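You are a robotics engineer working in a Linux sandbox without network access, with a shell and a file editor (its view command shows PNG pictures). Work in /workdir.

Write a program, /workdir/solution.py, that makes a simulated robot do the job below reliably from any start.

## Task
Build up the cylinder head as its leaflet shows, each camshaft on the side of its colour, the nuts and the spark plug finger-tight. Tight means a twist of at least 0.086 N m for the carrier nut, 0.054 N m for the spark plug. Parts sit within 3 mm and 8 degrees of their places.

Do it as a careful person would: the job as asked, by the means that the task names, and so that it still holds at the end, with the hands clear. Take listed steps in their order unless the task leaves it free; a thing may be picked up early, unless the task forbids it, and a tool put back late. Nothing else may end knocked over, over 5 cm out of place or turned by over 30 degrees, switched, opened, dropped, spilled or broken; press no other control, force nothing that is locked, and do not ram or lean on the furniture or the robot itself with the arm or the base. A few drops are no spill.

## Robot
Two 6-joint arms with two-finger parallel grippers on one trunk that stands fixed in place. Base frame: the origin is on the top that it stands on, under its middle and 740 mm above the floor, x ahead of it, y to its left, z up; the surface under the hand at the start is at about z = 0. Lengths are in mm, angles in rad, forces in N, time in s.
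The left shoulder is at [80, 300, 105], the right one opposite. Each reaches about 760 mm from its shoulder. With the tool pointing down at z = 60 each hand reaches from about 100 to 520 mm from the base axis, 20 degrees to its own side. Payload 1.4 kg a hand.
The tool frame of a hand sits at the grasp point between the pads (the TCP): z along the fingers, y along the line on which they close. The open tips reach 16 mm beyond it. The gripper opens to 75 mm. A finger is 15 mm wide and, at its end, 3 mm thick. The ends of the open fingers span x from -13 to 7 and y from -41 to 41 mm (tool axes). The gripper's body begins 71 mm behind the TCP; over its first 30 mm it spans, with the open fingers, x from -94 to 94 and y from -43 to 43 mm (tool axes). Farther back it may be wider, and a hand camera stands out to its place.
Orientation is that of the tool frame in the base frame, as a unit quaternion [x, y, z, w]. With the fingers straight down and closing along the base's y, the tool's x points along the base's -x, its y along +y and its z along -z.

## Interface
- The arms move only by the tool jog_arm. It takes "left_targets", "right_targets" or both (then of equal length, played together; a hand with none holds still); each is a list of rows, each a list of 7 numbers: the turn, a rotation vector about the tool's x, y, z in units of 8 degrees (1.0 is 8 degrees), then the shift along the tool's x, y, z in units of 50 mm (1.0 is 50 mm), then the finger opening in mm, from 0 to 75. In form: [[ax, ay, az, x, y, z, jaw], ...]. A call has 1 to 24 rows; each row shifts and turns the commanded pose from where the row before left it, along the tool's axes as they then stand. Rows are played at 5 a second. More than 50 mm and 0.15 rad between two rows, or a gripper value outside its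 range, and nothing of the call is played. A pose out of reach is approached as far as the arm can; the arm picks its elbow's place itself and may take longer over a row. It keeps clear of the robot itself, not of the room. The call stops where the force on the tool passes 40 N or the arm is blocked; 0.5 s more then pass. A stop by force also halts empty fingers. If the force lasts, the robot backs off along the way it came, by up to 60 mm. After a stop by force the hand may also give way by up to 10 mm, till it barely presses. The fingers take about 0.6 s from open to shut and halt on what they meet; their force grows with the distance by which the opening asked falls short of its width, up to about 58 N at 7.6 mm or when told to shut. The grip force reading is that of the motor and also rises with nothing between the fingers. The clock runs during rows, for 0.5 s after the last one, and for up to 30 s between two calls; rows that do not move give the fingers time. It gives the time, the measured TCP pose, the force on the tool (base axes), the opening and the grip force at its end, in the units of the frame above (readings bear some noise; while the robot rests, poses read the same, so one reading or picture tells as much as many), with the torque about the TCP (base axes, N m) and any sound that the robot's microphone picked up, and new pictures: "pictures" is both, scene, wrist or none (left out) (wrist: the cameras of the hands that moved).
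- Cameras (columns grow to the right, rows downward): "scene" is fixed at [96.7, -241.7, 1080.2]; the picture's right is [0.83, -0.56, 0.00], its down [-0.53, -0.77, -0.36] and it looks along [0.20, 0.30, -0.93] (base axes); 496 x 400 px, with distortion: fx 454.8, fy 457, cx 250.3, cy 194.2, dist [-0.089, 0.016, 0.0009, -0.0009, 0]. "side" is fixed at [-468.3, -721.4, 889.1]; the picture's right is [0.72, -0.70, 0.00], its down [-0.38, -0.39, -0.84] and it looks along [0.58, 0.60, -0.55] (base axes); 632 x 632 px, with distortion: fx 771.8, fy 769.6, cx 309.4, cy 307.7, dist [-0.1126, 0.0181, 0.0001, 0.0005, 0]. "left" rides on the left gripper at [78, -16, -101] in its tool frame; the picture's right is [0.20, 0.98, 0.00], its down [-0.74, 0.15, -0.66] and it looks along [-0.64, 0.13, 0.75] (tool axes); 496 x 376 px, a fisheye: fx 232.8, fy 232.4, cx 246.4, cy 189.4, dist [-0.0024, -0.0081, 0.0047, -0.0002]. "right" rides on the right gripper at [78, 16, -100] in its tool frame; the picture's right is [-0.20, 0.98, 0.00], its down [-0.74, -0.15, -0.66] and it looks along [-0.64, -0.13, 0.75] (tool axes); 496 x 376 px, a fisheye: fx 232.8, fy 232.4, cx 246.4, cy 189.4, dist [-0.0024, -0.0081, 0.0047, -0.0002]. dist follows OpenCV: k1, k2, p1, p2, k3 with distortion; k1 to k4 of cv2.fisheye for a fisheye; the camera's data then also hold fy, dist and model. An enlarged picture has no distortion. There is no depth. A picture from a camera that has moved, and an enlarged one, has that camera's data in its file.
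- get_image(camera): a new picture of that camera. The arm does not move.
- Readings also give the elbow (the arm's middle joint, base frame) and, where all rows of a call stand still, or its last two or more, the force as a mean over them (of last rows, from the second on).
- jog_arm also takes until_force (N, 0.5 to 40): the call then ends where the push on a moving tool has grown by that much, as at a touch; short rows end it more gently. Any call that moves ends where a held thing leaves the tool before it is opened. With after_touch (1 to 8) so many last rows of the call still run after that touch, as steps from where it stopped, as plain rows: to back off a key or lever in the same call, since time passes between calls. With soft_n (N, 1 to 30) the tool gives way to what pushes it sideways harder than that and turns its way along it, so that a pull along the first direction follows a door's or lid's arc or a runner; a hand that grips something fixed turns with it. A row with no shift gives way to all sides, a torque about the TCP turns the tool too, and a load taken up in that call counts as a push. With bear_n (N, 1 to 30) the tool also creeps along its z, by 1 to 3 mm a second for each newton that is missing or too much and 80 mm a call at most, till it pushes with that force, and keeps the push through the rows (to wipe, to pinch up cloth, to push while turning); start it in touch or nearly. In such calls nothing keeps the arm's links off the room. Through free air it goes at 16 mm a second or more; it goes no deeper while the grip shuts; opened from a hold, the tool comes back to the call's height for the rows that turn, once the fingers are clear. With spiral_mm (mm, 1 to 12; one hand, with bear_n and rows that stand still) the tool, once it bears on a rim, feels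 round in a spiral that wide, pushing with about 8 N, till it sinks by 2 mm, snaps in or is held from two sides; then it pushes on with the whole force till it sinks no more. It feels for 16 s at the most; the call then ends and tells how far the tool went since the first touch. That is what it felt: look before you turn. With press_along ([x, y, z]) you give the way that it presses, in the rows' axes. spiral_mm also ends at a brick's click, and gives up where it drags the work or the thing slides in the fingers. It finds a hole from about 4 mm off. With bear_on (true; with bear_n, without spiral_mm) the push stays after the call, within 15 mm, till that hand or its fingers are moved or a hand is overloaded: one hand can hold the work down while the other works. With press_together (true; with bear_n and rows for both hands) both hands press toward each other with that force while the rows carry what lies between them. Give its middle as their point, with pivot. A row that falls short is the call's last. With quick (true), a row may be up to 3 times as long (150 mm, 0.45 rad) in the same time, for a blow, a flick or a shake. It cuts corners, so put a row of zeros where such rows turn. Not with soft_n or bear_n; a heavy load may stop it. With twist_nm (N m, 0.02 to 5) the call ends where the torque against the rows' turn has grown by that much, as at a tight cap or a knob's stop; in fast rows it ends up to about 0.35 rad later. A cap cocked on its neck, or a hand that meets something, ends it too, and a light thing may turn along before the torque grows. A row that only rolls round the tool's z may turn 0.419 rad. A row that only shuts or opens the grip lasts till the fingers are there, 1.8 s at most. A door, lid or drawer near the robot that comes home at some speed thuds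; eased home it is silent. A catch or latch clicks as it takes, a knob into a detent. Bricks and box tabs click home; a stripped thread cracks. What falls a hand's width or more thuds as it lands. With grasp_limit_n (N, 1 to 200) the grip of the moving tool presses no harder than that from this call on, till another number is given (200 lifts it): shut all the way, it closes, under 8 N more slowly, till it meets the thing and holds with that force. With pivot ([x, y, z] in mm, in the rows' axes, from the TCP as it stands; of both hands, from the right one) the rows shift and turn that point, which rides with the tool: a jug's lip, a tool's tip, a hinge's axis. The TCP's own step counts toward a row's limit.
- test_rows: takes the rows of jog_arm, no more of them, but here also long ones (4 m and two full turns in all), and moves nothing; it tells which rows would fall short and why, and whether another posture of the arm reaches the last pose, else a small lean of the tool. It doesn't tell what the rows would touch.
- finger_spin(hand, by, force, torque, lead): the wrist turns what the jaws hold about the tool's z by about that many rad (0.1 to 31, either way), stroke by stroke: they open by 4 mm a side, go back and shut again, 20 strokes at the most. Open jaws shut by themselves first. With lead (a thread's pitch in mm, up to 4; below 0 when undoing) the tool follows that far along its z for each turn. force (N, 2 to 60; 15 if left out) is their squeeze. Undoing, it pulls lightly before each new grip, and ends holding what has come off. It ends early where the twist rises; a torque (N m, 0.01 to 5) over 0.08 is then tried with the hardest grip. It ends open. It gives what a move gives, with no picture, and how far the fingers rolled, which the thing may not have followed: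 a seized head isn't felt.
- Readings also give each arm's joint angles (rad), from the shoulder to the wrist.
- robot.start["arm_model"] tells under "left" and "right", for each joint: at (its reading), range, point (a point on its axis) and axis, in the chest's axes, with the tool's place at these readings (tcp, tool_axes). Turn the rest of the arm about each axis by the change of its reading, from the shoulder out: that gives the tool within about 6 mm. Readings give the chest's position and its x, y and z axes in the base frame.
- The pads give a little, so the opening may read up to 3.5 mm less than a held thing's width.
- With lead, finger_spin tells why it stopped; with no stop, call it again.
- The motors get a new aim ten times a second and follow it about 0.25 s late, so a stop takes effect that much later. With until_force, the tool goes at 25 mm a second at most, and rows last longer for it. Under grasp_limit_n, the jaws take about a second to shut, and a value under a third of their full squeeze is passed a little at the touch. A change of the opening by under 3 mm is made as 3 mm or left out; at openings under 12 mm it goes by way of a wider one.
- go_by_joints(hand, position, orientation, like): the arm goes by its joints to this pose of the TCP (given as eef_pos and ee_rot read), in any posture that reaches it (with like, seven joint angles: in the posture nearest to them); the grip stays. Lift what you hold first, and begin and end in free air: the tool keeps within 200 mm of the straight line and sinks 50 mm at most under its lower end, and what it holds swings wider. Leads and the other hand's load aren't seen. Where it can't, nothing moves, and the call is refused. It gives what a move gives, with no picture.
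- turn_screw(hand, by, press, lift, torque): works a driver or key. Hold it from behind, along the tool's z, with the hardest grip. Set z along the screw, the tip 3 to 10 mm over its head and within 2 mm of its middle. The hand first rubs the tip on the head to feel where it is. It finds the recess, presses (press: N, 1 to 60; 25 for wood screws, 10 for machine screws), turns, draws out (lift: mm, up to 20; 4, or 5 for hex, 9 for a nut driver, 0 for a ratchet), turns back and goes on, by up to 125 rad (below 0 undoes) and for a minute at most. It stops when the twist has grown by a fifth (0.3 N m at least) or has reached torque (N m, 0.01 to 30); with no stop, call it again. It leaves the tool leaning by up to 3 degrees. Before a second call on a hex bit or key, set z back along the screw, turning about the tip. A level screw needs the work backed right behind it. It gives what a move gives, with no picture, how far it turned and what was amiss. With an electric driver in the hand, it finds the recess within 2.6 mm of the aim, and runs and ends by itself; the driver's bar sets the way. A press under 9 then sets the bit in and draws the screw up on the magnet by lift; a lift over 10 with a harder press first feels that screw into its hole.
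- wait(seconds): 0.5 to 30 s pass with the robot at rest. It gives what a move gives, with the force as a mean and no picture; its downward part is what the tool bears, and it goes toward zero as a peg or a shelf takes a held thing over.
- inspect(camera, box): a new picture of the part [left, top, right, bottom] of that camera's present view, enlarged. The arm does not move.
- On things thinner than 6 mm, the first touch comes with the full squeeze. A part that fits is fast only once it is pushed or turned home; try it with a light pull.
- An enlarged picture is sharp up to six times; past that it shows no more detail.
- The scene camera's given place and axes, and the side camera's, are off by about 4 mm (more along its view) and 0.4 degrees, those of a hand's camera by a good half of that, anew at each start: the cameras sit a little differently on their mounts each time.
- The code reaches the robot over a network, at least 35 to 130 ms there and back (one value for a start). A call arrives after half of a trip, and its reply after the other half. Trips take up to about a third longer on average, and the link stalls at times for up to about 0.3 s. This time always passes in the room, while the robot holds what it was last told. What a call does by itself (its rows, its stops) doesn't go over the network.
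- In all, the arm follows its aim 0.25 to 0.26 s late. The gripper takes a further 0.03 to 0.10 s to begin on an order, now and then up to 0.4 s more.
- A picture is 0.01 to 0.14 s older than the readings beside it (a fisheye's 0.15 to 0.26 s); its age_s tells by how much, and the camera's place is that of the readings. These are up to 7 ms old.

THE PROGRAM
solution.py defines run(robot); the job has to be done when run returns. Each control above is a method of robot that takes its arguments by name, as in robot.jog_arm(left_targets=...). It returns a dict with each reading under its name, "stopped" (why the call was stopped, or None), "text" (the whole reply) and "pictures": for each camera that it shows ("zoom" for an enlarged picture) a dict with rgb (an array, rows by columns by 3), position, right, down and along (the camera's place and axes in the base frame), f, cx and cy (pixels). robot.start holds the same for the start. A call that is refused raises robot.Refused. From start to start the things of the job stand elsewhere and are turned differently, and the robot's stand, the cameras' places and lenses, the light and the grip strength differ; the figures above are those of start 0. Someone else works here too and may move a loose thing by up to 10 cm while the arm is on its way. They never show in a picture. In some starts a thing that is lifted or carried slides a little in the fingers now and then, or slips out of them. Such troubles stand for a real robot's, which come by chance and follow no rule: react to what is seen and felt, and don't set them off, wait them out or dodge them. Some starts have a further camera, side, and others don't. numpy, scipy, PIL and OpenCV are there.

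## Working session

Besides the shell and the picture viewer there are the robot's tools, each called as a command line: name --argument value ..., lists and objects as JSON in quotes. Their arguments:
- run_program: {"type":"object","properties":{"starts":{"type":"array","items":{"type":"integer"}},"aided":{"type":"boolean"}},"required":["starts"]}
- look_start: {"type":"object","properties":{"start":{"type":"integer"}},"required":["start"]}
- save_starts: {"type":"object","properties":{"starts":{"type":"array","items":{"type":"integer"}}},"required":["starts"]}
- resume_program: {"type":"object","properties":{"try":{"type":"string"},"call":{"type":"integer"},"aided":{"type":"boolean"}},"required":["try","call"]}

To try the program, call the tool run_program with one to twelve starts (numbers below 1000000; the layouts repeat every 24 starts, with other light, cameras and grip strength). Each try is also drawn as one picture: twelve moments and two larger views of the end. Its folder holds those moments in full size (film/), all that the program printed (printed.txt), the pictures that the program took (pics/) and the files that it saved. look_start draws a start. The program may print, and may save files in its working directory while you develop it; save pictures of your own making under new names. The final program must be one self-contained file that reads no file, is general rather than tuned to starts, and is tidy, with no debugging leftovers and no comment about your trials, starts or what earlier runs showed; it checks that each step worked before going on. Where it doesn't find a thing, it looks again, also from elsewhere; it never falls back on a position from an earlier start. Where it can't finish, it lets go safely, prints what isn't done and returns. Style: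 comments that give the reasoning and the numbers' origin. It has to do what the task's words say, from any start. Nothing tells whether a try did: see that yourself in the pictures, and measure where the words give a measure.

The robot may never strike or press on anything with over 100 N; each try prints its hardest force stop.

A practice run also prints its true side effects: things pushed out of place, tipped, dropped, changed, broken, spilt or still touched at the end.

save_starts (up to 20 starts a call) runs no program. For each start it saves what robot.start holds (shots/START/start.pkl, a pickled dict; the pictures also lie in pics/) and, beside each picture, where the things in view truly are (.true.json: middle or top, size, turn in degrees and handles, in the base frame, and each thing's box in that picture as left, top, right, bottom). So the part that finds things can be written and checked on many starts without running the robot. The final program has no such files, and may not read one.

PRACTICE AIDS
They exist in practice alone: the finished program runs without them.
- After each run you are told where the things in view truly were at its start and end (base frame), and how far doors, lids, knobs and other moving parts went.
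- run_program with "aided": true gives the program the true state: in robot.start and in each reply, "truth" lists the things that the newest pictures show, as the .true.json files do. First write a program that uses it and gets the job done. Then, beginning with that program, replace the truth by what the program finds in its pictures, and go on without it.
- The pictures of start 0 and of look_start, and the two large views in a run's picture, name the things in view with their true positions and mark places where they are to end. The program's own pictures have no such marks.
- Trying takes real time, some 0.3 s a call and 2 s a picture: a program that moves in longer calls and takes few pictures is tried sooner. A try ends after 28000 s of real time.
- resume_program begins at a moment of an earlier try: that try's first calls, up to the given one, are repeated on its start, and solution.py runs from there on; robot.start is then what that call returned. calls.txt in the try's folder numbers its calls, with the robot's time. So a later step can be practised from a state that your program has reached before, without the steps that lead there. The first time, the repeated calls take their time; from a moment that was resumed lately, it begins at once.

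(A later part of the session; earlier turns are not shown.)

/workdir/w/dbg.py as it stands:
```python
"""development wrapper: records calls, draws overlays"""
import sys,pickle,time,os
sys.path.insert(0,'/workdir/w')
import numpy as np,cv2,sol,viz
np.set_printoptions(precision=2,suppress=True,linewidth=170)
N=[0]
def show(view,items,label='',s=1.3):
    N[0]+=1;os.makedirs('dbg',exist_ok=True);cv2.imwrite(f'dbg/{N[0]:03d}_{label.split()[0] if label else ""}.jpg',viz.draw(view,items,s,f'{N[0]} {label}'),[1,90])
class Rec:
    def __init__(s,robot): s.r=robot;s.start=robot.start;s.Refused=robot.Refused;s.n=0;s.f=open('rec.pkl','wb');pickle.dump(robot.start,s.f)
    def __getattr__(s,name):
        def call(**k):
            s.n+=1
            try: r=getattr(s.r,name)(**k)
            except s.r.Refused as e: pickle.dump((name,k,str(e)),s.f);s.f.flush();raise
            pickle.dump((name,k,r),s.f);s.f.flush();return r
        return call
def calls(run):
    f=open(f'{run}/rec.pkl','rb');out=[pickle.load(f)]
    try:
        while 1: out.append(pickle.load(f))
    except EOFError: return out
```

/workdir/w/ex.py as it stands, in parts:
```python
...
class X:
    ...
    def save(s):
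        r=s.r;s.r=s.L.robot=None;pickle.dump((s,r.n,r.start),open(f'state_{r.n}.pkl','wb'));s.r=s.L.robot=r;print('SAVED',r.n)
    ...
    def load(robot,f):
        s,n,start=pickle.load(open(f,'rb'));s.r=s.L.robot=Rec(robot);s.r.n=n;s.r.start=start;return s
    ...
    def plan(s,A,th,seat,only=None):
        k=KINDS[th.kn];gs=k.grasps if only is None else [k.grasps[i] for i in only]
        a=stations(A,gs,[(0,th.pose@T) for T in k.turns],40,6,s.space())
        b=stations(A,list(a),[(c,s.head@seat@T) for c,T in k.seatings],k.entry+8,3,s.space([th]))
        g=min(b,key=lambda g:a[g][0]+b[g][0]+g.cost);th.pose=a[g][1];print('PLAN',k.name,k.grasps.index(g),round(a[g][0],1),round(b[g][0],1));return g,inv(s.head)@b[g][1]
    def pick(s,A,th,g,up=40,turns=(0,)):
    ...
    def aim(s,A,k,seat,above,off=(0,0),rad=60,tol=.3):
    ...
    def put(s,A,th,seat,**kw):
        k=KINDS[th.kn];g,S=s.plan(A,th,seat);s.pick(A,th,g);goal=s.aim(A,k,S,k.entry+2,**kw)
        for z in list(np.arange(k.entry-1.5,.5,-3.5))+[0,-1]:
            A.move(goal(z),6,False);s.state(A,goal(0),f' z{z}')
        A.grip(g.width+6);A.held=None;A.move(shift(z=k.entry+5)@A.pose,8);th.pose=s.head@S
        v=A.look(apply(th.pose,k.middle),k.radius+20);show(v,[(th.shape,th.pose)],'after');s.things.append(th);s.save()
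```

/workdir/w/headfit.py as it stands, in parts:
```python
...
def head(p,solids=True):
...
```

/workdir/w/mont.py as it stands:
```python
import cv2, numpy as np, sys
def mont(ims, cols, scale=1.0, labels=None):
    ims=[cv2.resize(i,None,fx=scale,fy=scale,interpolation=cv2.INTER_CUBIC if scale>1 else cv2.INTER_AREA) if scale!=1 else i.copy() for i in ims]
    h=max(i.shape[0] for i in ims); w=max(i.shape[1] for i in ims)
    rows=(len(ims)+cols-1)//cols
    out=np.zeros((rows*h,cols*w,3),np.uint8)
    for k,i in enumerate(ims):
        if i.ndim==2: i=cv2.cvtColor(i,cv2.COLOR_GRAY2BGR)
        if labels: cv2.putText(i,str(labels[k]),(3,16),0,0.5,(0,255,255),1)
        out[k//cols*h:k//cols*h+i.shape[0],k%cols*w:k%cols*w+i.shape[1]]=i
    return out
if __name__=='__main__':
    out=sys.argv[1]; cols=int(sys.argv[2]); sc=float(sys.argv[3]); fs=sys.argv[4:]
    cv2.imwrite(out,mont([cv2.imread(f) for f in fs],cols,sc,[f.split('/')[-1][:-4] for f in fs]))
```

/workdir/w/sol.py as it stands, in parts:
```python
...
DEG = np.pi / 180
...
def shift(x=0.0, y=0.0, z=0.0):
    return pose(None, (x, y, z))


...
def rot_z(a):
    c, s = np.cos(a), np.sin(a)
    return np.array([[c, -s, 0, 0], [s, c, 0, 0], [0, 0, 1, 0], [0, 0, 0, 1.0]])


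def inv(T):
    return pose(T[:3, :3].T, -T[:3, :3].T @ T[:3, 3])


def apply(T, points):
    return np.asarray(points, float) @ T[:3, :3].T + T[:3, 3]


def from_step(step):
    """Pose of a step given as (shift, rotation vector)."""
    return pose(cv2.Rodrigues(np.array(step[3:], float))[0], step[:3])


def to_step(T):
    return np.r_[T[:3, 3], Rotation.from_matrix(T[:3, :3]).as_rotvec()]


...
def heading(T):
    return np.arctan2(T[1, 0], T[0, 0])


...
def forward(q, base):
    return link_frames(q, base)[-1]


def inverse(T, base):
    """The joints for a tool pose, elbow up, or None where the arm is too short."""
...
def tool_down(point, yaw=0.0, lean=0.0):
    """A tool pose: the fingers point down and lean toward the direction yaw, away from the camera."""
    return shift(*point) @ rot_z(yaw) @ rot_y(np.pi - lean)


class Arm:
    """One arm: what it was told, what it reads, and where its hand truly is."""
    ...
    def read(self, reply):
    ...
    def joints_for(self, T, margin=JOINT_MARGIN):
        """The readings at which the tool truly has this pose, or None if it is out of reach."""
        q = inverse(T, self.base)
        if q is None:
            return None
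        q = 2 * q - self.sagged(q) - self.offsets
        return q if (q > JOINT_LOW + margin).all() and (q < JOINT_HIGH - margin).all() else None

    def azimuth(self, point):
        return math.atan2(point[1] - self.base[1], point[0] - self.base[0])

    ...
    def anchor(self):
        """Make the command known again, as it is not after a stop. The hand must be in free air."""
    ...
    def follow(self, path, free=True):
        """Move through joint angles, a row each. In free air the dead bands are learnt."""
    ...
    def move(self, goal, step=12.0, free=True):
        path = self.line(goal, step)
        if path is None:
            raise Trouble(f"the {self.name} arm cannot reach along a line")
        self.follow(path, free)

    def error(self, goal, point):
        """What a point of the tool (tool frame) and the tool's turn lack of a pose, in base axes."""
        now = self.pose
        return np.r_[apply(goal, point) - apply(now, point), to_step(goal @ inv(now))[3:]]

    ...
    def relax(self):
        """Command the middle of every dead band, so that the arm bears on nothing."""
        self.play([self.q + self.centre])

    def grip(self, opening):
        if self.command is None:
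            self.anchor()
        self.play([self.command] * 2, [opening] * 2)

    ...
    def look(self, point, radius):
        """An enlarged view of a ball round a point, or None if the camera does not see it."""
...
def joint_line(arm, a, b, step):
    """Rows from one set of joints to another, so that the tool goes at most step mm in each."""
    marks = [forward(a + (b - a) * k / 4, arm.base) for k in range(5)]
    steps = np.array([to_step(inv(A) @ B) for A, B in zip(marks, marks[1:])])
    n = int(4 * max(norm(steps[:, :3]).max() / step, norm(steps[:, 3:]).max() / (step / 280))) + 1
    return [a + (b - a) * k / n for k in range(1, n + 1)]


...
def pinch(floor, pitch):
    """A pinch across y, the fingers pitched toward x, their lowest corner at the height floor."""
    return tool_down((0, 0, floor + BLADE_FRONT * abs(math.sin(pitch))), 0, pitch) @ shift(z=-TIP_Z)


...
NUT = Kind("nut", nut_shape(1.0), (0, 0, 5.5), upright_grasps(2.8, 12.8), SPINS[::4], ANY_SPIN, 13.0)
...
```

```bash
cd /workdir; cat > solution.py <<'E'
import sys; sys.path.insert(0,'/workdir/w')
from ex import *
def run(robot):
    L=Arm(robot,'left');R=Arm(robot,'right');L.anchor();R.anchor()
    def allows(A,q):
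        here=forward(A.command,A.base);rows=[]
        gate=A.joints_for(tool_down(A.base*[1,1,0]+[260*np.cos(q[0]),260*np.sin(q[0]),120],q[0],0))
        for a,b in((A.command,gate),(gate,q)):
            for k in range(1,7):
                T=forward(a+(b-a)*k/6,A.base);st=to_step(inv(here)@T);here=T;rows.append([*(st[3:]/(8*DEG)).tolist(),*(st[:3]/50).tolist(),38])
        return 'every row' in robot.test_rows(**{A.name+'_targets':rows})['text']
    def table(A,p):
        print(A.name,p)
        for lean in((-.8,-.6,-.4,-.2,0,.2) if A is L else(.4,.55,.7)):
            s=''
            for a in range(-120,121,20):
                q=A.joints_for(shift(*p)@rot_z(A.azimuth(p)+a*DEG)@pinch(12,lean));s+=' ' if q is None else 'o' if allows(A,q) else '.'
            print(f'{lean:5}',s)
    for p in((132,329),(128,242),(162,277)): table(L,p)
    p=robot.inspect(camera='scene',box=[30,230,190,370])['pictures']['zoom'];cv2.imwrite('base.png',p['rgb'][:,:,::-1])
    L.follow(joint_line(L,L.q,np.array([1.5,-.3,1.6,1.3,0,0]),30))
    table(R,(132,329));table(R,(128,242))
    p=robot.inspect(camera='scene',box=[30,230,190,370])['pictures']['zoom'];cv2.imwrite('base2.png',p['rgb'][:,:,::-1])
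E
```

```text
(no output)
```

run_program --starts '[9]'

```text
start 9: the program ran to its end; ended at 24 s after 255 calls; force stops 0; side effects: none; picture: runs/015_start9/film.png
truly, at the start (base frame, mm): blue inlet camshaft middle [452.0, 285.0, 34.0], turned -90.0 degrees; red exhaust camshaft middle [368.0, 285.0, 34.0], turned -90.0 degrees; bucket tappet middle [313.0, 243.0, 11.0], turned -104.0 degrees; bucket tappet middle [536.0, 183.0, 11.0], turned 98.0 degrees; bucket tappet middle [128.0, 242.0, 11.0], turned 97.0 degrees; bucket tappet middle [515.0, 336.0, 11.0], turned 86.0 degrees; dowel pin middle [236.0, 129.0, 12.0], turned -93.0 degrees; cam carrier middle [318.0, -116.0, 9.0], turned 133.0 degrees; dowel pin middle [515.0, 24.0, 12.0], turned 154.0 degrees; cam carrier middle [267.0, 226.0, 9.0], turned 176.0 degrees; carrier nut middle [269.0, -24.0, 6.0], turned 0.0 degrees; carrier nut middle [522.0, -8.0, 6.0], turned 1.0 degrees; carrier nut middle [157.0, 78.0, 6.0], turned 109.0 degrees; carrier nut middle [547.0, -192.0, 6.0], turned 139.0 degrees; spark plug middle [426.0, -123.0, 48.0], turned -101.0 degrees; large golden gear middle [377.0, -285.0, 19.0], turned -90.0 degrees
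truly, at the end (base frame, mm): blue inlet camshaft middle [452.0, 285.0, 34.0], turned -90.0 degrees; red exhaust camshaft middle [368.0, 285.0, 34.0], turned -90.0 degrees; bucket tappet middle [313.0, 243.0, 11.0], turned -104.0 degrees; bucket tappet middle [536.0, 183.0, 11.0], turned 98.0 degrees; bucket tappet middle [128.0, 242.0, 11.0], turned 97.0 degrees; bucket tappet middle [515.0, 336.0, 11.0], turned 86.0 degrees; dowel pin middle [236.0, 129.0, 12.0], turned -93.0 degrees; cam carrier middle [318.0, -116.0, 9.0], turned 133.0 degrees; dowel pin middle [515.0, 24.0, 12.0], turned 154.0 degrees; cam carrier middle [267.0, 226.0, 9.0], turned 176.0 degrees; carrier nut middle [269.0, -24.0, 6.0], turned 0.0 degrees; carrier nut middle [522.0, -8.0, 6.0], turned 1.0 degrees; carrier nut middle [157.0, 78.0, 6.0], turned 109.0 degrees; carrier nut middle [547.0, -192.0, 6.0], turned 139.0 degrees; spark plug middle [426.0, -123.0, 48.0], turned -101.0 degrees; large golden gear middle [377.0, -285.0, 19.0], turned -90.0 degrees
left (132, 329)
 -0.8 ....oooo.....
 -0.6 .......o.....
 -0.4 .............
 -0.2 .............
    0 .............
  0.2  ........... 
left (128, 242)
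 -0.8 ......ooooo..
 -0.6 ......oooo...
 -0.4 .......ooo...
 -0.2 ........o....
    0 .............
  0.2  ........... 
left (162, 277)
 -0.8 ...oooooooo..
 -0.6 ...oooooooo..
 -0.4 ...o..oooo...
 -0.2 ...o...ooo...
    0 ........o....
  0.2  ........... 
right (132, 329)
  0.4              
 0.55              
  0.7      ...     
right (128, 242)
  0.4     .....    
 0.55    .......   
  0.7    .......
```

```bash
cd /workdir/runs/015_start9; python3 ../../w/mont.py m.png 2 1.2 base.png base2.png
```

```text
(no output)
```

View /workdir/runs/015_start9/m.png

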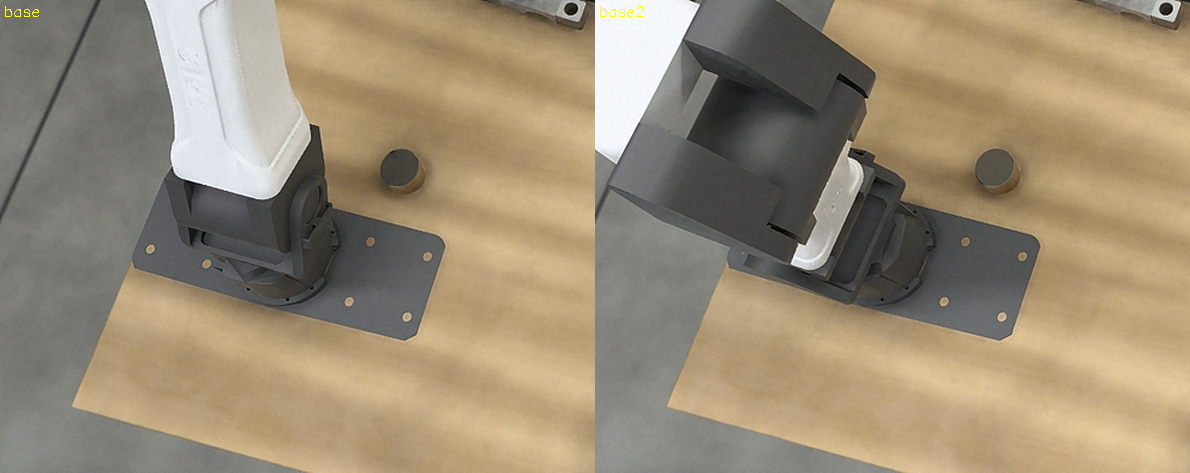

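```bash
cd /workdir; cat > solution.py <<'E'
import sys; sys.path.insert(0,'/workdir/w')
from ex import *
def run(robot):
    x=X.load(robot,'/workdir/runs/013_start9/state_67.pkl');A=x.L;T=x.all
    x.put(A,T[3],shift(-38,-19,62),off=(0,2.5),tol=.5)
    x.put(A,T[4],shift(0,-52,84));x.put(A,T[5],shift(0,52,84),off=(1,0))
    x.put(A,T[6],shift(38,0,98));x.put(A,T[7],shift(-38,0,98),off=(1,1))
    x.put(A,T[8],shift(0,-52,98));x.put(A,T[9],shift(0,52,98))
E
```

```text
(no output)
```

resume_program --try "013_start9" --call 67

```text
start 9: the program ran to its end; ended at 518 s after 276 calls; force stops 0; side effects: none; picture: runs/016_start9/film.png
truly, at the start (base frame, mm): blue inlet camshaft middle [452.0, 285.0, 34.0], turned -90.0 degrees; red exhaust camshaft middle [368.0, 285.0, 34.0], turned -90.0 degrees; bucket tappet middle [313.0, 243.0, 11.0], turned -104.0 degrees; bucket tappet middle [536.0, 183.0, 11.0], turned 98.0 degrees; bucket tappet middle [128.0, 242.0, 11.0], turned 97.0 degrees; bucket tappet middle [515.0, 336.0, 11.0], turned 86.0 degrees; dowel pin middle [236.0, 129.0, 12.0], turned -93.0 degrees; cam carrier middle [318.0, -116.0, 9.0], turned 133.0 degrees; dowel pin middle [515.0, 24.0, 12.0], turned 154.0 degrees; cam carrier middle [267.0, 226.0, 9.0], turned 176.0 degrees; carrier nut middle [269.0, -24.0, 6.0], turned 0.0 degrees; carrier nut middle [522.0, -8.0, 6.0], turned 1.0 degrees; carrier nut middle [157.0, 78.0, 6.0], turned 109.0 degrees; carrier nut middle [547.0, -192.0, 6.0], turned 139.0 degrees; spark plug middle [426.0, -123.0, 48.0], turned -101.0 degrees; large golden gear middle [377.0, -285.0, 19.0], turned -90.0 degrees
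truly, at the end (base frame, mm): blue inlet camshaft middle [403.0, 87.0, 98.0], turned -90.0 degrees; red exhaust camshaft middle [326.0, 88.0, 98.0], turned -90.0 degrees; bucket tappet middle [403.0, 61.0, 73.0], turned -103.0 degrees; bucket tappet middle [404.0, 99.0, 73.0], turned 38.0 degrees; bucket tappet middle [128.0, 242.0, 11.0], turned 97.0 degrees; bucket tappet middle [327.0, 62.0, 73.0], turned -34.0 degrees; dowel pin middle [365.0, 28.0, 99.0], turned -63.0 degrees; cam carrier middle [365.0, 27.0, 107.0], turned -90.0 degrees; dowel pin middle [365.0, 132.0, 99.0], turned 141.0 degrees; cam carrier middle [365.0, 132.0, 107.0], turned -90.0 degrees; carrier nut middle [269.0, -24.0, 6.0], turned 0.0 degrees; carrier nut middle [522.0, -8.0, 6.0], turned 1.0 degrees; carrier nut middle [157.0, 78.0, 6.0], turned 109.0 degrees; carrier nut middle [547.0, -192.0, 6.0], turned 139.0 degrees; spark plug middle [426.0, -123.0, 48.0], turned -101.0 degrees; large golden gear middle [377.0, -285.0, 19.0], turned -90.0 degrees
.1 -0.3 28.9] [-0.1 -0.3  0.1] F [3.0, -3.0, 0.5] lag [ -4. -36.  24. -25. -14.  10.] 
 z26.0 [ 0.   0.2 23.7] [-0.1 -0.2  0. ] F [3.1, -1.7, 0.8] lag [ -4. -33.  12. -15. -11.  -4.] 
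 z22.5 [ 0.1  0.4 21.8] [-0.1 -0.2  0. ] F [2.3, -2.0, 0.0] lag [ -5. -32.  18. -21. -11.  -4.] 
 z19.0 [ 0.3  0.1 19.4] [-0.  -0.2 -0.2] F [3.7, -3.3, 1.6] lag [ -5. -33.  24. -26. -11.   1.] 
 z15.5 [-0.5 -0.9 15.2] [-0.1 -0.2 -0. ] F [2.4, -3.2, 0.7] lag [ -2. -34.  23. -24. -11.  14.] 
 z12.0 [-0.7  0.5 11.4] [-0.3 -0.3  0.1] F [4.5, -5.4, 2.0] lag [  8. -34.  22. -28. -11.  10.] 
 z8.5 [-1.   0.3  9.1] [ 0.1  0.  -0. ] F [4.0, -4.1, 1.3] lag [  9. -24.  11. -18. -11.  -2.] 
 z5.0 [-0.9  1.2  5.2] [-0.1 -0.1  0.1] F [-0.5, 0.2, -0.7] lag [  7.   0.  12. -20. -11.  10.] 
 z1.5 [-0.2  1.1  3.5] [ 0. -0. -0.] F [-0.1, 1.3, -1.1] lag [ -6.  -0.  19. -25. -11.  -4.] 
 z0 [-0.   0.5  2.1] [-0.1 -0.1  0. ] F [-1.3, 0.5, -0.1] lag [ -5.  -5.  26. -30. -11.  -4.] 
 z-1 [-0.9 -0.   0.5] [-0.1 -0.   0.1] F [2.0, -3.1, 1.1] lag [ -2. -29.  22. -27.  -9.  -2.] 
SAVED 293
PLAN carrier 2 1.6 1.9
part 0.89 [ 0.96 -1.22 -1.4 ] [-0.04  0.09  0.27] grasp [ 0.2  -0.23 -0.33] 16.8 57.8
inhand 0.81 [ 0.35 -0.2  -1.24] [-0.05  1.3  -0.39] sd [0.32 0.1  0.17]
head 0.88 [ 1.32  0.66 -0.65] aim False 9 [-0.08 -0.96  1.35] [-0.81 -0.32 -0.08]
aim True 6 [ 0.18  0.85 -0.24] [-0.24 -0.32 -0.02]
aim False 9 [-1.91  1.03 -3.24] [-0.3   0.4   0.14]
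 z29.5 [ 0.7  1.7 32.9] [-0.   0.3 -0.5] F [2.1, -0.4, 1.1] lag [  8. -22.  18. -21.  12.  -2.] 
 z26.0 [ 0.9  1.2 31.2] [-0.   0.3 -0.3] F [0.2, 0.9, 4.0] lag [ -4.  -0.  27. -28.  12.  11.] 
 z22.5 [ 1.1  1.1 31.5] [ 0.1  0.5 -0.2] F [0.8, -0.7, 7.5] lag [ -4.   3.  38. -38.  12.  10.] 
 z19.0 [ 1.4  1.  31.4] [ 0.3  0.9 -0.2] F [1.4, -0.8, 10.0] lag [ -4.  10.  41. -40.  12.   9.] 
 z15.5 [ 1.8  0.8 31.4] [ 0.7  1.7 -0.1] F [0.2, -0.6, 10.3] lag [ -4.  22.  38. -34.  12.   7.] 
 z12.0 [ 1.8  0.8 31.6] [ 0.8  1.7 -0.1] F [0.4, 0.3, 12.9] lag [ -4.  24.  51. -47.  12.  -8.] 
 z8.5 [ 1.9  0.1 31.3] [ 0.9  2.3 -0. ] F [-0.7, 0.7, 12.8] lag [ -1.  32.  53. -47.  14.  -8.] 
 z5.0 [ 2.4  0.1 31.2] [ 1.3  2.9 -0.1] F [-2.0, 2.5, 15.0] lag [ -2.  42.  52. -45.  14.  -8.] 
 z1.5 [ 3.1  1.  31.2] [ 1.7  3.5 -0.2] F [-2.4, 1.0, 15.6] lag [ -5.  54.  50. -42.  14.  -8.] 
 z0 [ 2.5  0.1 31.3] [ 1.7  3.6 -0.1] F [-3.8, 2.3, 15.6] lag [ -2.  57.  52. -45.  14.  -8.] 
 z-1 [ 3.6  1.6 31.1] [ 1.8  3.8 -0.4] F [-5.3, 4.1, 15.6] lag [ -8.  60.  51. -43.  14.  -8.] 
SAVED 343
```

```bash
cd /workdir; grep -v '^ z' runs/016_start9/printed.txt | cut -c1-150; grep '^ z' runs/016_start9/printed.txt | head -32| cut -c1-110; ls runs/016_start9/dbg
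```

```text
PLAN tappet 2 1.2 4.0
part 0.93 [ 0.08  1.34 -0.23] [ 0.09 -0.06 -0.  ] grasp [ 0.35  0.08 -0.2 ] 24.6 58.0
inhand 0.9 [-0.71  0.4   1.04] [-0.08 -1.11  0.03] sd [0.26 0.06 0.19]
head 0.89 [-0.63 -0.72  0.23] aim True 7 [ 0.33  0.46 -0.38] [-0.69 -0.24 -0.64]
SAVED 99
PLAN dowel 2 1.3 2.7
part 0.96 [ 0.98  2.21 -0.73] [ 0.03 -0.04 -0.  ] grasp [1.15 0.27 0.34] 8.6 58.1
inhand 0.86 [-0.16  0.23 -0.37] [-0.08 -0.6   0.03] sd [0.51 0.09 0.46]
head 0.9 [ 0.4  -0.72  0.32] aim False 9 [0.31 0.96 1.31] [-0.11 -0.4  -0.51]
aim True 3 [-0.28  0.11 -0.37] [-0.35 -0.04  0.4 ]
SAVED 132
PLAN dowel 3 1.6 2.9
part 0.89 [ 1.27  0.76 -0.46] [ 0.05 -0.03 -0.  ] grasp [-0.42  0.4   0.46] 8.2 58.1
inhand 0.93 [ 0.58  0.19 -1.28] [ 0.06  0.41 -0.03] sd [0.51 0.09 0.33]
head 0.87 [ 0.43  1.22 -1.13] aim True 5 [-0.8  -0.44  0.66] [-0.33  0.02  0.56]
aim False 9 [ 0.43  0.29 -0.47] [-0.51  0.21  0.33]
aim True 2 [ 0.25  0.36 -0.44] [-0.51  0.37  0.62]
SAVED 170
PLAN camshaft 181 1.6 1.7
part 0.6 [-1.33  0.05 -0.18] [ 0.04 -0.01 -0.17] grasp [ 1.34 -0.06  1.27] 27.3 57.9
inhand 0.57 [ 1.58 -0.87 -0.01] [-0.36  0.27 -0.02] sd [0.09 0.24 0.19]
head 0.9 [ 0.03  0.35 -0.15] aim False 9 [-0.27 -0.03 -0.15] [-0.21 -0.21  0.2 ]
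SAVED 208
PLAN camshaft 181 1.5 1.1
part 0.6 [-1.3   1.1  -0.48] [ 0.02 -0.01  0.28] grasp [0.42 0.75 0.23] 27.3 57.4
inhand 0.58 [ 0.38 -1.17 -0.7 ] [-0.79 -0.02  0.36] sd [0.09 0.24 0.18]
head 0.91 [-0.44 -0.11 -0.02] aim False 9 [ 0.03 -0.11 -0.61] [-0.2  -0.33  0.16]
SAVED 240
PLAN carrier 2 2.6 2.0
part 0.86 [0.35 2.08 1.52] [-0.04 -0.05  0.46] grasp [ 0.47 -0.38  0.53] 16.4 58.1
inhand 0.79 [ 1.46  0.15 -1.03] [-0.04  0.29 -0.07] sd [0.19 0.12 0.13]
head 0.91 [ 1.22 -0.99  0.54] aim False 9 [0.81 0.93 0.45] [ 0.14 -0.86  0.12]
aim True 7 [-0.13 -0.51 -0.82] [-0.16 -0.37 -0.  ]
aim True 8 [ 0.09 -0.11 -0.43] [-0.05 -0.33 -0.11]
SAVED 293
PLAN carrier 2 1.6 1.9
part 0.89 [ 0.96 -1.22 -1.4 ] [-0.04  0.09  0.27] grasp [ 0.2  -0.23 -0.33] 16.8 57.8
inhand 0.81 [ 0.35 -0.2  -1.24] [-0.05  1.3  -0.39] sd [0.32 0.1  0.17]
head 0.88 [ 1.32  0.66 -0.65] aim False 9 [-0.08 -0.96  1.35] [-0.81 -0.32 -0.08]
aim True 6 [ 0.18  0.85 -0.24] [-0.24 -0.32 -0.02]
aim False 9 [-1.91  1.03 -3.24] [-0.3   0.4   0.14]
SAVED 343
 z16.0 [-0.4 -2.8 16.5] [0.4 0.2 0.1] F [3.5, -2.8, 1.7] lag [ 11. -16.  11.  -7.   7.  13.] 
 z12.5 [ 0.  -3.6 12.2] [0.5 0.2 0.1] F [-1.9, -0.5, 0.6] lag [ 11.   8.  10.  -2. -17.  13.] 
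 z9.0 [-0.8 -4.2  6.9] [0.6 0.  0.2] F [-0.6, -1.0, 0.5] lag [ 12.   7.   4.   3. -20.  13.] 
 z5.5 [-1.3 -4.3  3.9] [ 0.7 -0.   0.5] F [-0.7, -1.2, 0.4] lag [ 12.   7.   5.  20. -22.   7.] 
 z2.0 [-1.2 -3.9  3.4] [ 0.7 -0.   0.5] F [0.7, -2.5, 1.7] lag [ 11.   9.  15.   9. -22.  -7.] 
 z0 [-0.8 -4.1 -0.2] [0.8 0.1 0.5] F [-2.4, -0.7, 1.7] lag [ 11.  10.   8.  -2. -22.  -7.] 
 z-1 [-0.8 -4.  -0.1] [0.8 0.1 0.5] F [-4.7, 1.8, -2.8] lag [ 11.  10.  -9.  13. -22.  -7.] 
 z12.5 [ 0.6  0.4 12.8] [ 0.   0.1 -0.3] F [2.0, -1.9, 0.7] lag [  5. -19.   4. -10.  12.  -6.] 
 z9.0 [ 1.5  0.9 10.8] [ 0.2  0.  -0.3] F [3.5, -3.3, 0.8] lag [-10. -19.  11. -14.   7.   6.] 
 z5.5 [-0.1 -0.4  6.8] [0.1 0.  0. ] F [2.1, -2.4, 0.3] lag [ -4. -19.   9. -14. -13.   6.] 
 z2.0 [ 0.  -0.6  3.4] [0.  0.1 0. ] F [1.5, -1.0, 0.6] lag [ -3. -20.  10. -14. -11.   6.] 
 z0 [ 0.6 -0.5  3.2] [ 0.2  0.  -0. ] F [1.8, -1.6, 1.1] lag [  5. -20.  17. -20.   7.   6.] 
 z-1 [ 0.3 -1.   3. ] [0.2 0.1 0. ] F [2.6, -1.8, 2.1] lag [ -4. -18.  18. -21. -13.   6.] 
 z12.5 [-1.7 -1.8 10.7] [-0.   0.   0.4] F [2.7, -0.9, 0.0] lag [  9. -17.   4.  -7.  11.  -7.] 
 z9.0 [-1.  -0.4  6.1] [-0.3 -0.7  0.1] F [-0.6, 0.2, 0.3] lag [  5.  -5.  16. -19.  11.  -7.] 
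 z5.5 [-0.5  0.2  3.7] [ 0.2 -0.4 -0.1] F [4.2, -0.6, 1.8] lag [ -0. -23.  11. -13.   5.  -7.] 
 z2.0 [-0.8 -1.1  3.3] [0.4 0.2 0.1] F [2.7, 0.1, 1.2] lag [ -8. -12.   8. -10. -18.  -7.] 
 z0 [-1.1 -1.1  2.8] [0.4 0.1 0.1] F [-2.7, 1.3, 3.3] lag [ -8.  13.  15. -18. -18.  -7.] 
 z-1 [-0.7 -0.4  2.9] [ 0.4  0.1 -0. ] F [-2.7, 0.9, 4.3] lag [-10.  13.  19. -23. -18.  -7.] 
 z11.5 [-1.  -0.2  8.6] [-0.2 -0.6  0.1] F [5.0, -4.2, -1.4] lag [ 10. -48.   3. -16.   6.  -9.] 
 z8.0 [-0.5  0.1  5.6] [-0.3 -0.5 -0. ] F [3.6, -3.0, -2.4] lag [ 10. -49.   8. -19. -14.  -6.] 
 z4.5 [-0.7  0.8  1.6] [-0.4 -0.3  0. ] F [6.0, -3.6, -1.5] lag [ 10. -45.   0. -14. -11.   7.] 
 z1.0 [-0.8  0.6  1. ] [ 0.   0.2 -0.1] F [2.0, -1.0, -2.7] lag [ 10. -33.  -8.  -7.  10.   9.] 
 z0 [-0.8  0.5  0.7] [-0.   0.1  0. ] F [-4.8, 3.0, -6.8] lag [ 10.  -9. -18.   2.  10.   7.] 
 z-1 [-0.8  0.4  0.8] [-0.   0.  -0.1] F [-1.3, 1.2, -2.6] lag [ 10.  -9. -13. -18.  10.  10.] 
 z11.5 [ 0.2 -0.7 10.1] [-0.1 -0.2  0.1] F [3.7, -2.9, -2.1] lag [  1. -42.   3. -12. -16.  -6.] 
 z8.0 [ 0.8 -0.2  7.4] [-0.2 -0.  -0. ] F [4.8, -1.8, -2.2] lag [  1. -41.   4. -12. -11.  -4.] 
 z4.5 [-1.1 -0.   3.2] [-0.2 -0.4  0. ] F [3.6, -1.8, -2.9] lag [  2. -40.   1. -15.   7.  -4.] 
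 z1.0 [-0.9  1.3  2.1] [-0.3 -0.3 -0.1] F [2.6, -3.1, -1.9] lag [ 12. -36.   5. -22. -13.  -4.] 
 z0 [-1.4  1.   1.3] [-0.2 -0.3 -0. ] F [2.9, -1.7, -1.9] lag [  0. -35.   4. -22.   7.  -4.] 
 z-1 [-2.   0.3  1.1] [-0.3 -0.3  0. ] F [2.0, 0.3, 1.1] lag [  4.  -9.   8. -26. -13.  -1.] 
 z29.5 [-0.1 -0.3 28.9] [-0.1 -0.3  0.1] F [3.0, -3.0, 0.5] lag [ -4. -36.  24. -25. -14.  10.] 
001_pick.jpg
002_inhand.jpg
003_head.jpg
004_aim.jpg
005_after.jpg
006_pick.jpg
007_inhand.jpg
008_head.jpg
009_aim.jpg
010_aim.jpg
011_after.jpg
012_pick.jpg
013_inhand.jpg
014_head.jpg
015_aim.jpg
016_aim.jpg
017_aim.jpg
018_after.jpg
019_pick.jpg
020_inhand.jpg
021_head.jpg
022_aim.jpg
023_after.jpg
024_pick.jpg
025_inhand.jpg
026_head.jpg
027_aim.jpg
028_after.jpg
029_pick.jpg
030_inhand.jpg
031_head.jpg
032_aim.jpg
033_aim.jpg
034_aim.jpg
035_after.jpg
036_pick.jpg
037_inhand.jpg
038_head.jpg
039_aim.jpg
040_aim.jpg
041_aim.jpg
042_after.jpg
```

View /workdir/runs/016_start9/film.png

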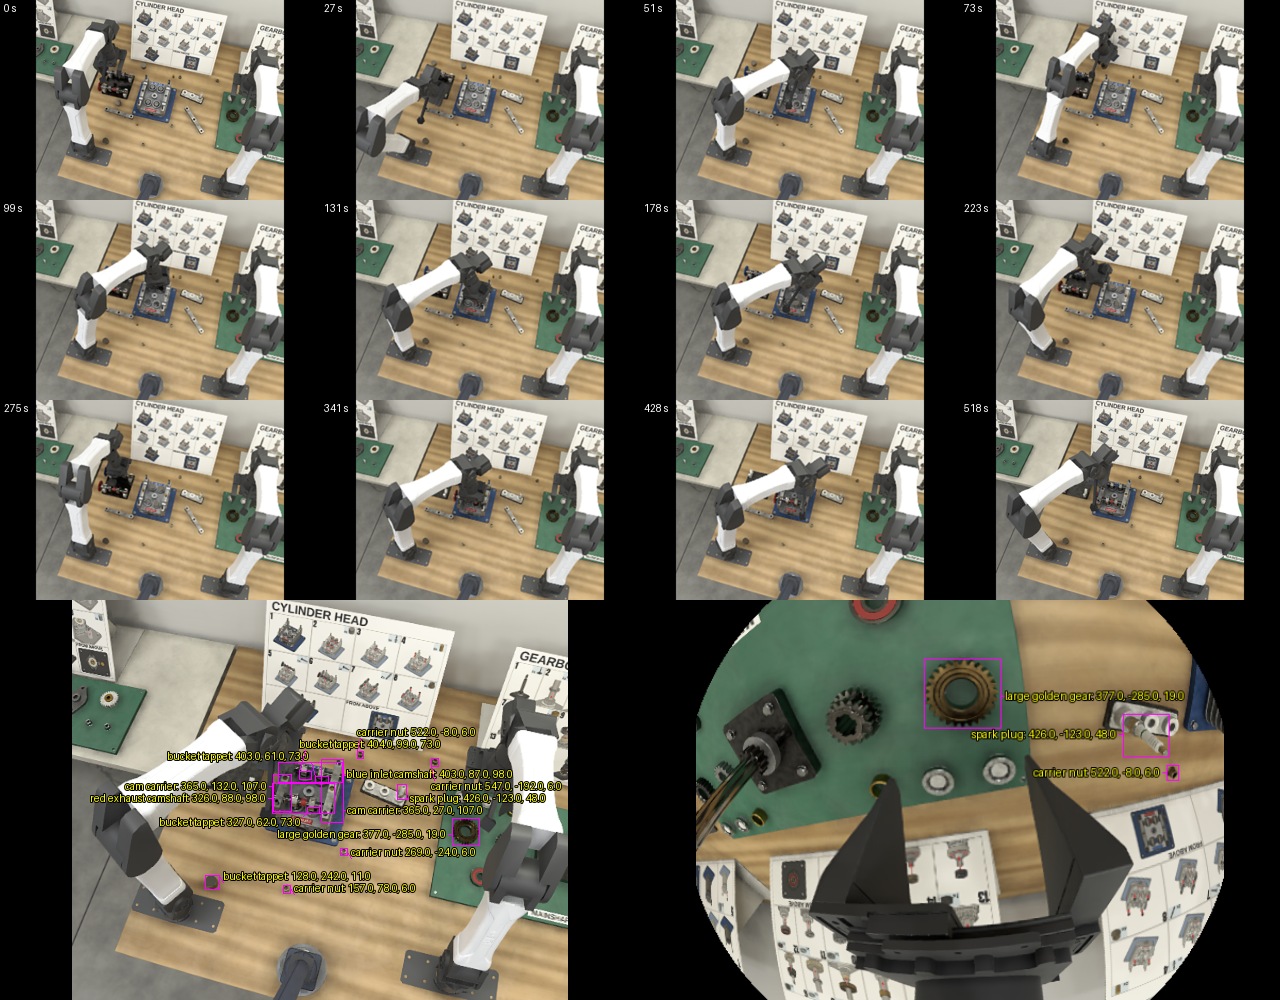

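```bash
cd /workdir/w; cat > t.py <<'E'
from dbg import *
from sol import *
import sys
from ex import X
c=calls('../runs/016_start9');s,n,start=pickle.load(open('../runs/013_start9/state_67.pkl','rb'));A=s.L
cmd=A.command.copy();A.command=None;q0=A.q;D=[]
for i,(n,k,r) in enumerate(c[1:],68):
    if n!='jog_arm': D.append(None);continue
    T=forward(cmd,A.base);cs=[]
    for row in k['left_targets']:
        T=T@from_step(np.r_[np.array(row[3:6])*50,np.array(row[:3])*8*DEG]);cs.append(inverse(T,A.base))
    cmd=cs[-1];A.read(r);q=A.q;D.append((i,q0,np.array(cs),q));q0=q
pickle.dump(D,open('steps.pkl','wb'))
f=lambda v:' '.join(f'{x:4.0f}' for x in v*1e3)
for d in D:
    if d is None: continue
    i,q0,cs,q=d
    if 305<i<332 or 145<i<160: print(i,len(cs),'peak-q0',f(cs[-2]-q0),'| moved',f(q-q0),'| peak-q',f(cs[-2]-q),'| rest',f(cs[-1]-q))
E
python3 t.py
```

```text
146 4 peak-q0   -5   27   13  -16  -22  -19 | moved    0   10    1   -0   -2   -8 | peak-q   -5   18   12  -16  -20  -12 | rest   -5    4   12  -16  -10   -5
147 4 peak-q0   -5  -38   13  -16  -20   20 | moved    0   -7    0    0   -0    3 | peak-q   -5  -32   13  -16  -20   17 | rest   -5  -19   13  -16  -10   11
148 4 peak-q0   -5  -18   13  -16  -23   21 | moved   -0   -0    0    0    0    5 | peak-q   -5  -18   13  -16  -23   16 | rest   -5  -18   13  -16  -13   10
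149 4 peak-q0   -5  -18   13  -16  -25   20 | moved   -0   -0   -0    0   -3    7 | peak-q   -5  -18   13  -16  -23   13 | rest   -5  -18   13  -16  -12    6
151 4 peak-q0   -5  -19   13  -16   23  -24 | moved   -1   -0   -0    0    2   -7 | peak-q   -4  -18   13  -16   21  -17 | rest   -4  -18   13  -16   11  -10
152 4 peak-q0   -6  -34   13  -16    8  -22 | moved   -0   -1    1   -2    0   -7 | peak-q   -5  -33   12  -14    8  -15 | rest   -5  -20   12  -14    8   -7
153 4 peak-q0   -5  -21   13  -16    9  -20 | moved   -2    0   -0   -4    0  -12 | peak-q   -3  -21   13  -12    9   -8 | rest   -3  -21   13  -12    9   -1
154 4 peak-q0   -7  -36   13  -16  -33  -23 | moved   -2   -5    1   -8   -7  -12 | peak-q   -4  -31   12   -9  -26  -11 | rest   -4  -17   12   -9  -15   -5
155 4 peak-q0   -6  -19   13  -16  -35  -44 | moved    0   -0    1   -2  -14  -30 | peak-q   -6  -19   12  -14  -20  -14 | rest   -6  -19   12  -14   -9   -8
156 4 peak-q0   -5  -19   13   23   35   65 | moved   -0    0   -0    2   15   46 | peak-q   -4  -19   13   21   20   19 | rest   -4  -19   13   12    9   12
157 4 peak-q0   -6  -19   13   27    9   43 | moved   -0    0    0   10   -0   28 | peak-q   -6  -19   13   17    9   15 | rest   -6  -19   13    8    9    8
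158 4 peak-q0   -5  -19   13    6    9  -34 | moved   -0   -0    1   -0    0  -18 | peak-q   -4  -19   12    6    9  -16 | rest   -4  -19   12    6    9   -9
306 4 peak-q0   -2  -21    7  -12  -24   -2 | moved   -0   -0    0    0   -2   -0 | peak-q   -2  -21    7  -12  -22   -2 | rest   -2  -21    7  -12  -11   -2
307 4 peak-q0   -1  -21    7  -12   -9   23 | moved    1   -0   -0    0    1    7 | peak-q   -1  -21    7  -12  -10   17 | rest   -1  -21    7  -12  -10    9
308 4 peak-q0   -1  -21    7  -12  -10  -16 | moved   -1   -0    0    0   -0   -5 | peak-q    1  -21    7  -12   -9  -11 | rest    1  -21    7  -12   -9   -3
309 4 peak-q0   -2  -21    7  -12  -27  -14 | moved   -0   -0    1   -0   -3   -0 | peak-q   -2  -20    6  -11  -24  -14 | rest   -2  -20    6  -11  -13   -6
310 4 peak-q0   -0  -21  -27  -12  -11   -5 | moved    2    0   -6   -0    2    0 | peak-q   -2  -21  -21  -12  -13   -5 | rest   -2  -21  -11  -12  -13   -5
311 4 peak-q0   -0  -21  -12  -12   27   24 | moved   -0    0   -1   -0    7    4 | peak-q   -0  -21  -11  -12   20   20 | rest   -0  -21  -11  -12    9   12
312 4 peak-q0   -2  -21   22  -12  -29   10 | moved   -2   -0    1    0   -6    0 | peak-q    0  -20   21  -12  -23   10 | rest    0  -20   11  -12  -11   10
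313 4 peak-q0   -2  -21   23  -12  -27   11 | moved    0   -0    6   -0   -1    0 | peak-q   -2  -21   17  -12  -26   11 | rest   -2  -21    7  -12  -14   11
315 4 peak-q0   -0  -36    8  -12   26  -18 | moved    2   -1    0    0    7   -4 | peak-q   -2  -35    8  -12   19  -14 | rest   -2  -23    8  -12    7   -6
316 4 peak-q0   -0  -37  -24  -12   24   -5 | moved    2   -1   -3    0    3    0 | peak-q   -2  -36  -21  -12   21   -5 | rest   -2  -24  -11  -12   10   -5
317 4 peak-q0   -1  -25  -11  -12   25   -5 | moved   -1   -1   -0   -0    4   -0 | peak-q   -0  -23  -11  -11   21   -5 | rest   -0  -23  -11  -11    8   -5
318 4 peak-q0   -2  -25  -11  -12  -31   -5 | moved   -2    1   -1    1  -11   -0 | peak-q   -0  -25  -10  -13  -20   -5 | rest   -0  -25  -10  -13   -8   -5
319 4 peak-q0   -2  -25  -11  -12   27   23 | moved    1   -0   -0   -0    9    4 | peak-q   -2  -24  -11  -12   18   19 | rest   -2  -24  -11  -12    6   10
321 4 peak-q0   -0  -25  -11  -12  -28   22 | moved   -0   -0   -1   -0   -5    5 | peak-q   -0  -24  -11  -12  -24   17 | rest   -0  -24  -11  -12  -13    9
322 4 peak-q0   -2  -25  -11  -12  -27   10 | moved   -2   -0   -0   -0   -6   -0 | peak-q    1  -24  -11  -12  -22   10 | rest    1  -24  -11  -12  -10   10
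323 4 peak-q0   -2  -25   21  -12  -27  -20 | moved   -0    0    0    0   -5   -9 | peak-q   -2  -25   21  -12  -22  -11 | rest   -2  -25   11  -12  -11   -3
324 4 peak-q0   -0  -25   23  -12   26   23 | moved    0    0    0    0    7    4 | peak-q   -1  -25   23  -12   19   18 | rest   -1  -25   13  -12    8   11
325 4 peak-q0   -1  -25   25  -12    8   22 | moved    2   -2    9   -2    2    7 | peak-q   -3  -23   16  -10    6   15 | rest   -3  -23    5  -10    6    7
326 4 peak-q0    0  -25  -25  -12   22  -20 | moved    1    0   -1    0    5   -6 | peak-q   -0  -25  -24  -12   17  -14 | rest   -0  -25  -14  -12    6   -6
327 4 peak-q0   -2  -25  -27  -12  -28   -6 | moved    0    0   -2    0   -3    0 | peak-q   -2  -25  -25  -12  -25   -6 | rest   -2  -25  -15  -12  -15   -6
328 4 peak-q0   -1  -25  -28  -12  -26   -6 | moved   -1   -1  -13   -0   -4   -0 | peak-q   -0  -24  -15  -11  -22   -6 | rest   -0  -24   -5  -11  -11   -6
330 6 peak-q0   22  -44   51  -45   28  -15 | moved   11  -10   25  -14    7   -5 | peak-q   11  -34   26  -31   21  -10 | rest    5  -22   17  -21   11   -2
331 6 peak-q0  -14   14   41  -45   21   21 | moved   -6    2    6   -7    0    4 | peak-q   -9   12   35  -38   21   17 | rest   -2   -0   26  -27   10   10
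```

```bash
cd /workdir; cat >> w/ex.py <<'E'
    def spin(s,A,goal,z0,z1,t0,t1,step=8*DEG):
        n=int(abs(t1-t0)/step)+1;path=[A.joints_for(goal(z0+(z1-z0)*k/n,t0+(t1-t0)*k/n),.02) for k in range(1,n+1)];A.follow(path,False)
    def tstate(s,A,G,l):
        e=A.error(G,s.H[:3,3]);r=A.reply;print(l,-e[:3].round(1),(e[3:]/DEG).round(1),'F',r['left_ft_force'],'M',r['left_moment'][2],'gap',A.gap,'lag',((A.command-A.q)*1e3).round(),[l for l in r['text'].split('\n') if 'sound' in l or 'hear' in l] or '');return -e[2]
E
cat > solution.py <<'E'
import sys; sys.path.insert(0,'/workdir/w')
from ex import *
def run(robot):
    x=X.load(robot,'/workdir/runs/016_start9/state_343.pkl');A=x.L;T=x.all
    for t in T[4:6]: t.pose=shift(z=3)@t.pose
    th=T[10];seat=shift(-61,52,116);g,S=x.plan(A,th,seat,[1]);x.pick(A,th,g,turns=np.arange(-2,3)*12*DEG);x.H=A.held[1]
    S=seat@rot_z(A.azimuth(apply(x.head,seat[:3,3]))+60*DEG);goal=x.aim(A,NUT,S,15,rad=45)
    for z in (11,8,6): A.move(goal(z),6,False);zz=x.tstate(A,goal(0),f'z{z}')
    v=A.look(apply(x.head@seat,(0,0,14)),25);show(v,[],'on')
    for k in range(7):
        x.spin(A,goal,zz-3,zz-3.4,0,-120*DEG);zz=x.tstate(A,goal(0,-120*DEG),f'turned {k}')
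        A.relax();A.grip(22);x.tstate(A,goal(0,-120*DEG),' open')
        x.spin(A,goal,zz,zz,-120*DEG,0);x.tstate(A,goal(0),' back')
        v=A.look(apply(x.head@seat,(0,0,14)),25);P=x.head@seat@shift(z=zz)@rot_z(heading(S));show(v,[],f'back {k}')
        A.grip(0)
    x.zz=zz;x.goalT=[goal(0),S];x.save()
E
```

```text
(no output)
```

resume_program --try "016_start9" --call 343

```text
start 9: the program crashed; ended at 518 s after 0 calls; force stops 0; side effects: none; picture: runs/017_start9/film.png
truly, at the start (base frame, mm): blue inlet camshaft middle [452.0, 285.0, 34.0], turned -90.0 degrees; red exhaust camshaft middle [368.0, 285.0, 34.0], turned -90.0 degrees; bucket tappet middle [313.0, 243.0, 11.0], turned -104.0 degrees; bucket tappet middle [536.0, 183.0, 11.0], turned 98.0 degrees; bucket tappet middle [128.0, 242.0, 11.0], turned 97.0 degrees; bucket tappet middle [515.0, 336.0, 11.0], turned 86.0 degrees; dowel pin middle [236.0, 129.0, 12.0], turned -93.0 degrees; cam carrier middle [318.0, -116.0, 9.0], turned 133.0 degrees; dowel pin middle [515.0, 24.0, 12.0], turned 154.0 degrees; cam carrier middle [267.0, 226.0, 9.0], turned 176.0 degrees; carrier nut middle [269.0, -24.0, 6.0], turned 0.0 degrees; carrier nut middle [522.0, -8.0, 6.0], turned 1.0 degrees; carrier nut middle [157.0, 78.0, 6.0], turned 109.0 degrees; carrier nut middle [547.0, -192.0, 6.0], turned 139.0 degrees; spark plug middle [426.0, -123.0, 48.0], turned -101.0 degrees; large golden gear middle [377.0, -285.0, 19.0], turned -90.0 degrees
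truly, at the end (base frame, mm): blue inlet camshaft middle [403.0, 87.0, 98.0], turned -90.0 degrees; red exhaust camshaft middle [326.0, 88.0, 98.0], turned -90.0 degrees; bucket tappet middle [403.0, 61.0, 73.0], turned -103.0 degrees; bucket tappet middle [404.0, 99.0, 73.0], turned 38.0 degrees; bucket tappet middle [128.0, 242.0, 11.0], turned 97.0 degrees; bucket tappet middle [327.0, 62.0, 73.0], turned -34.0 degrees; dowel pin middle [365.0, 28.0, 99.0], turned -63.0 degrees; cam carrier middle [365.0, 27.0, 107.0], turned -90.0 degrees; dowel pin middle [365.0, 132.0, 99.0], turned 141.0 degrees; cam carrier middle [365.0, 132.0, 107.0], turned -90.0 degrees; carrier nut middle [269.0, -24.0, 6.0], turned 0.0 degrees; carrier nut middle [522.0, -8.0, 6.0], turned 1.0 degrees; carrier nut middle [157.0, 78.0, 6.0], turned 109.0 degrees; carrier nut middle [547.0, -192.0, 6.0], turned 139.0 degrees; spark plug middle [426.0, -123.0, 48.0], turned -101.0 degrees; large golden gear middle [377.0, -285.0, 19.0], turned -90.0 degrees
Traceback (most recent call last):
  File "solution.py", line 6, in run
    th=T[10];seat=shift(-61,52,116);g,S=x.plan(A,th,seat,[1]);x.pick(A,th,g,turns=np.arange(-2,3)*12*DEG);x.H=A.held[1]
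                                        ~~~~~~^^^^^^^^^^^^^^^
  File "/workdir/w/ex.py", line 46, in plan
    g=min(b,key=lambda g:a[g][0]+b[g][0]+g.cost);th.pose=a[g][1];print('PLAN',k.name,k.grasps.index(g),round(a[g][0],1),round(b[g][0],1));return g,inv(s.head)@b[g][1]
ValueError: min() iterable argument is empty
```

```bash
cd /workdir/runs/017_start9; cat printed.txt | cut -c1-150; python3 ../../w/mont.py m.png 4 0.55 dbg/*.jpg
```

```text
Traceback (most recent call last):
  File "solution.py", line 6, in run
    th=T[10];seat=shift(-61,52,116);g,S=x.plan(A,th,seat,[1]);x.pick(A,th,g,turns=np.arange(-2,3)*12*DEG);x.H=A.held[1]
                                        ~~~~~~^^^^^^^^^^^^^^^
  File "/workdir/w/ex.py", line 46, in plan
    g=min(b,key=lambda g:a[g][0]+b[g][0]+g.cost);th.pose=a[g][1];print('PLAN',k.name,k.grasps.index(g),round(a[g][0],1),round(b[g][0],1));return g,inv
ValueError: min() iterable argument is empty[ WARN:0@0.010] global loadsave.cpp:275 findDecoder imread_('dbg/*.jpg'): can't open/read file: check file path/integrity
Traceback (most recent call last):
  File "/workdir/runs/017_start9/../../w/mont.py", line 14, in <module>
    cv2.imwrite(out,mont([cv2.imread(f) for f in fs],cols,sc,[f.split('/')[-1][:-4] for f in fs]))
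                    ~~~~^^^^^^^^^^^^^^^^^^^^^^^^^^^^^^^^^^^^^^^^^^^^^^^^^^^^^^^^^^^^^^^^^^^^^^^^^
  File "/workdir/runs/017_start9/../../w/mont.py", line 3, in mont
    ims=[cv2.resize(i,None,fx=scale,fy=scale,interpolation=cv2.INTER_CUBIC if scale>1 else cv2.INTER_AREA) if scale!=1 else i.copy() for i in ims]
         ~~~~~~~~~~^^^^^^^^^^^^^^^^^^^^^^^^^^^^^^^^^^^^^^^^^^^^^^^^^^^^^^^^^^^^^^^^^^^^^^^^^^^^^^^^^^^^^^^
cv2.error: OpenCV(4.12.0) /io/opencv/modules/imgproc/src/resize.cpp:4208: error: (-215:Assertion failed) !ssize.empty() in function 'resize'
```

View /workdir/runs/017_start9/m.png

```text
The path /workdir/runs/017_start9/m.png does not exist. Please provide a valid path.
```

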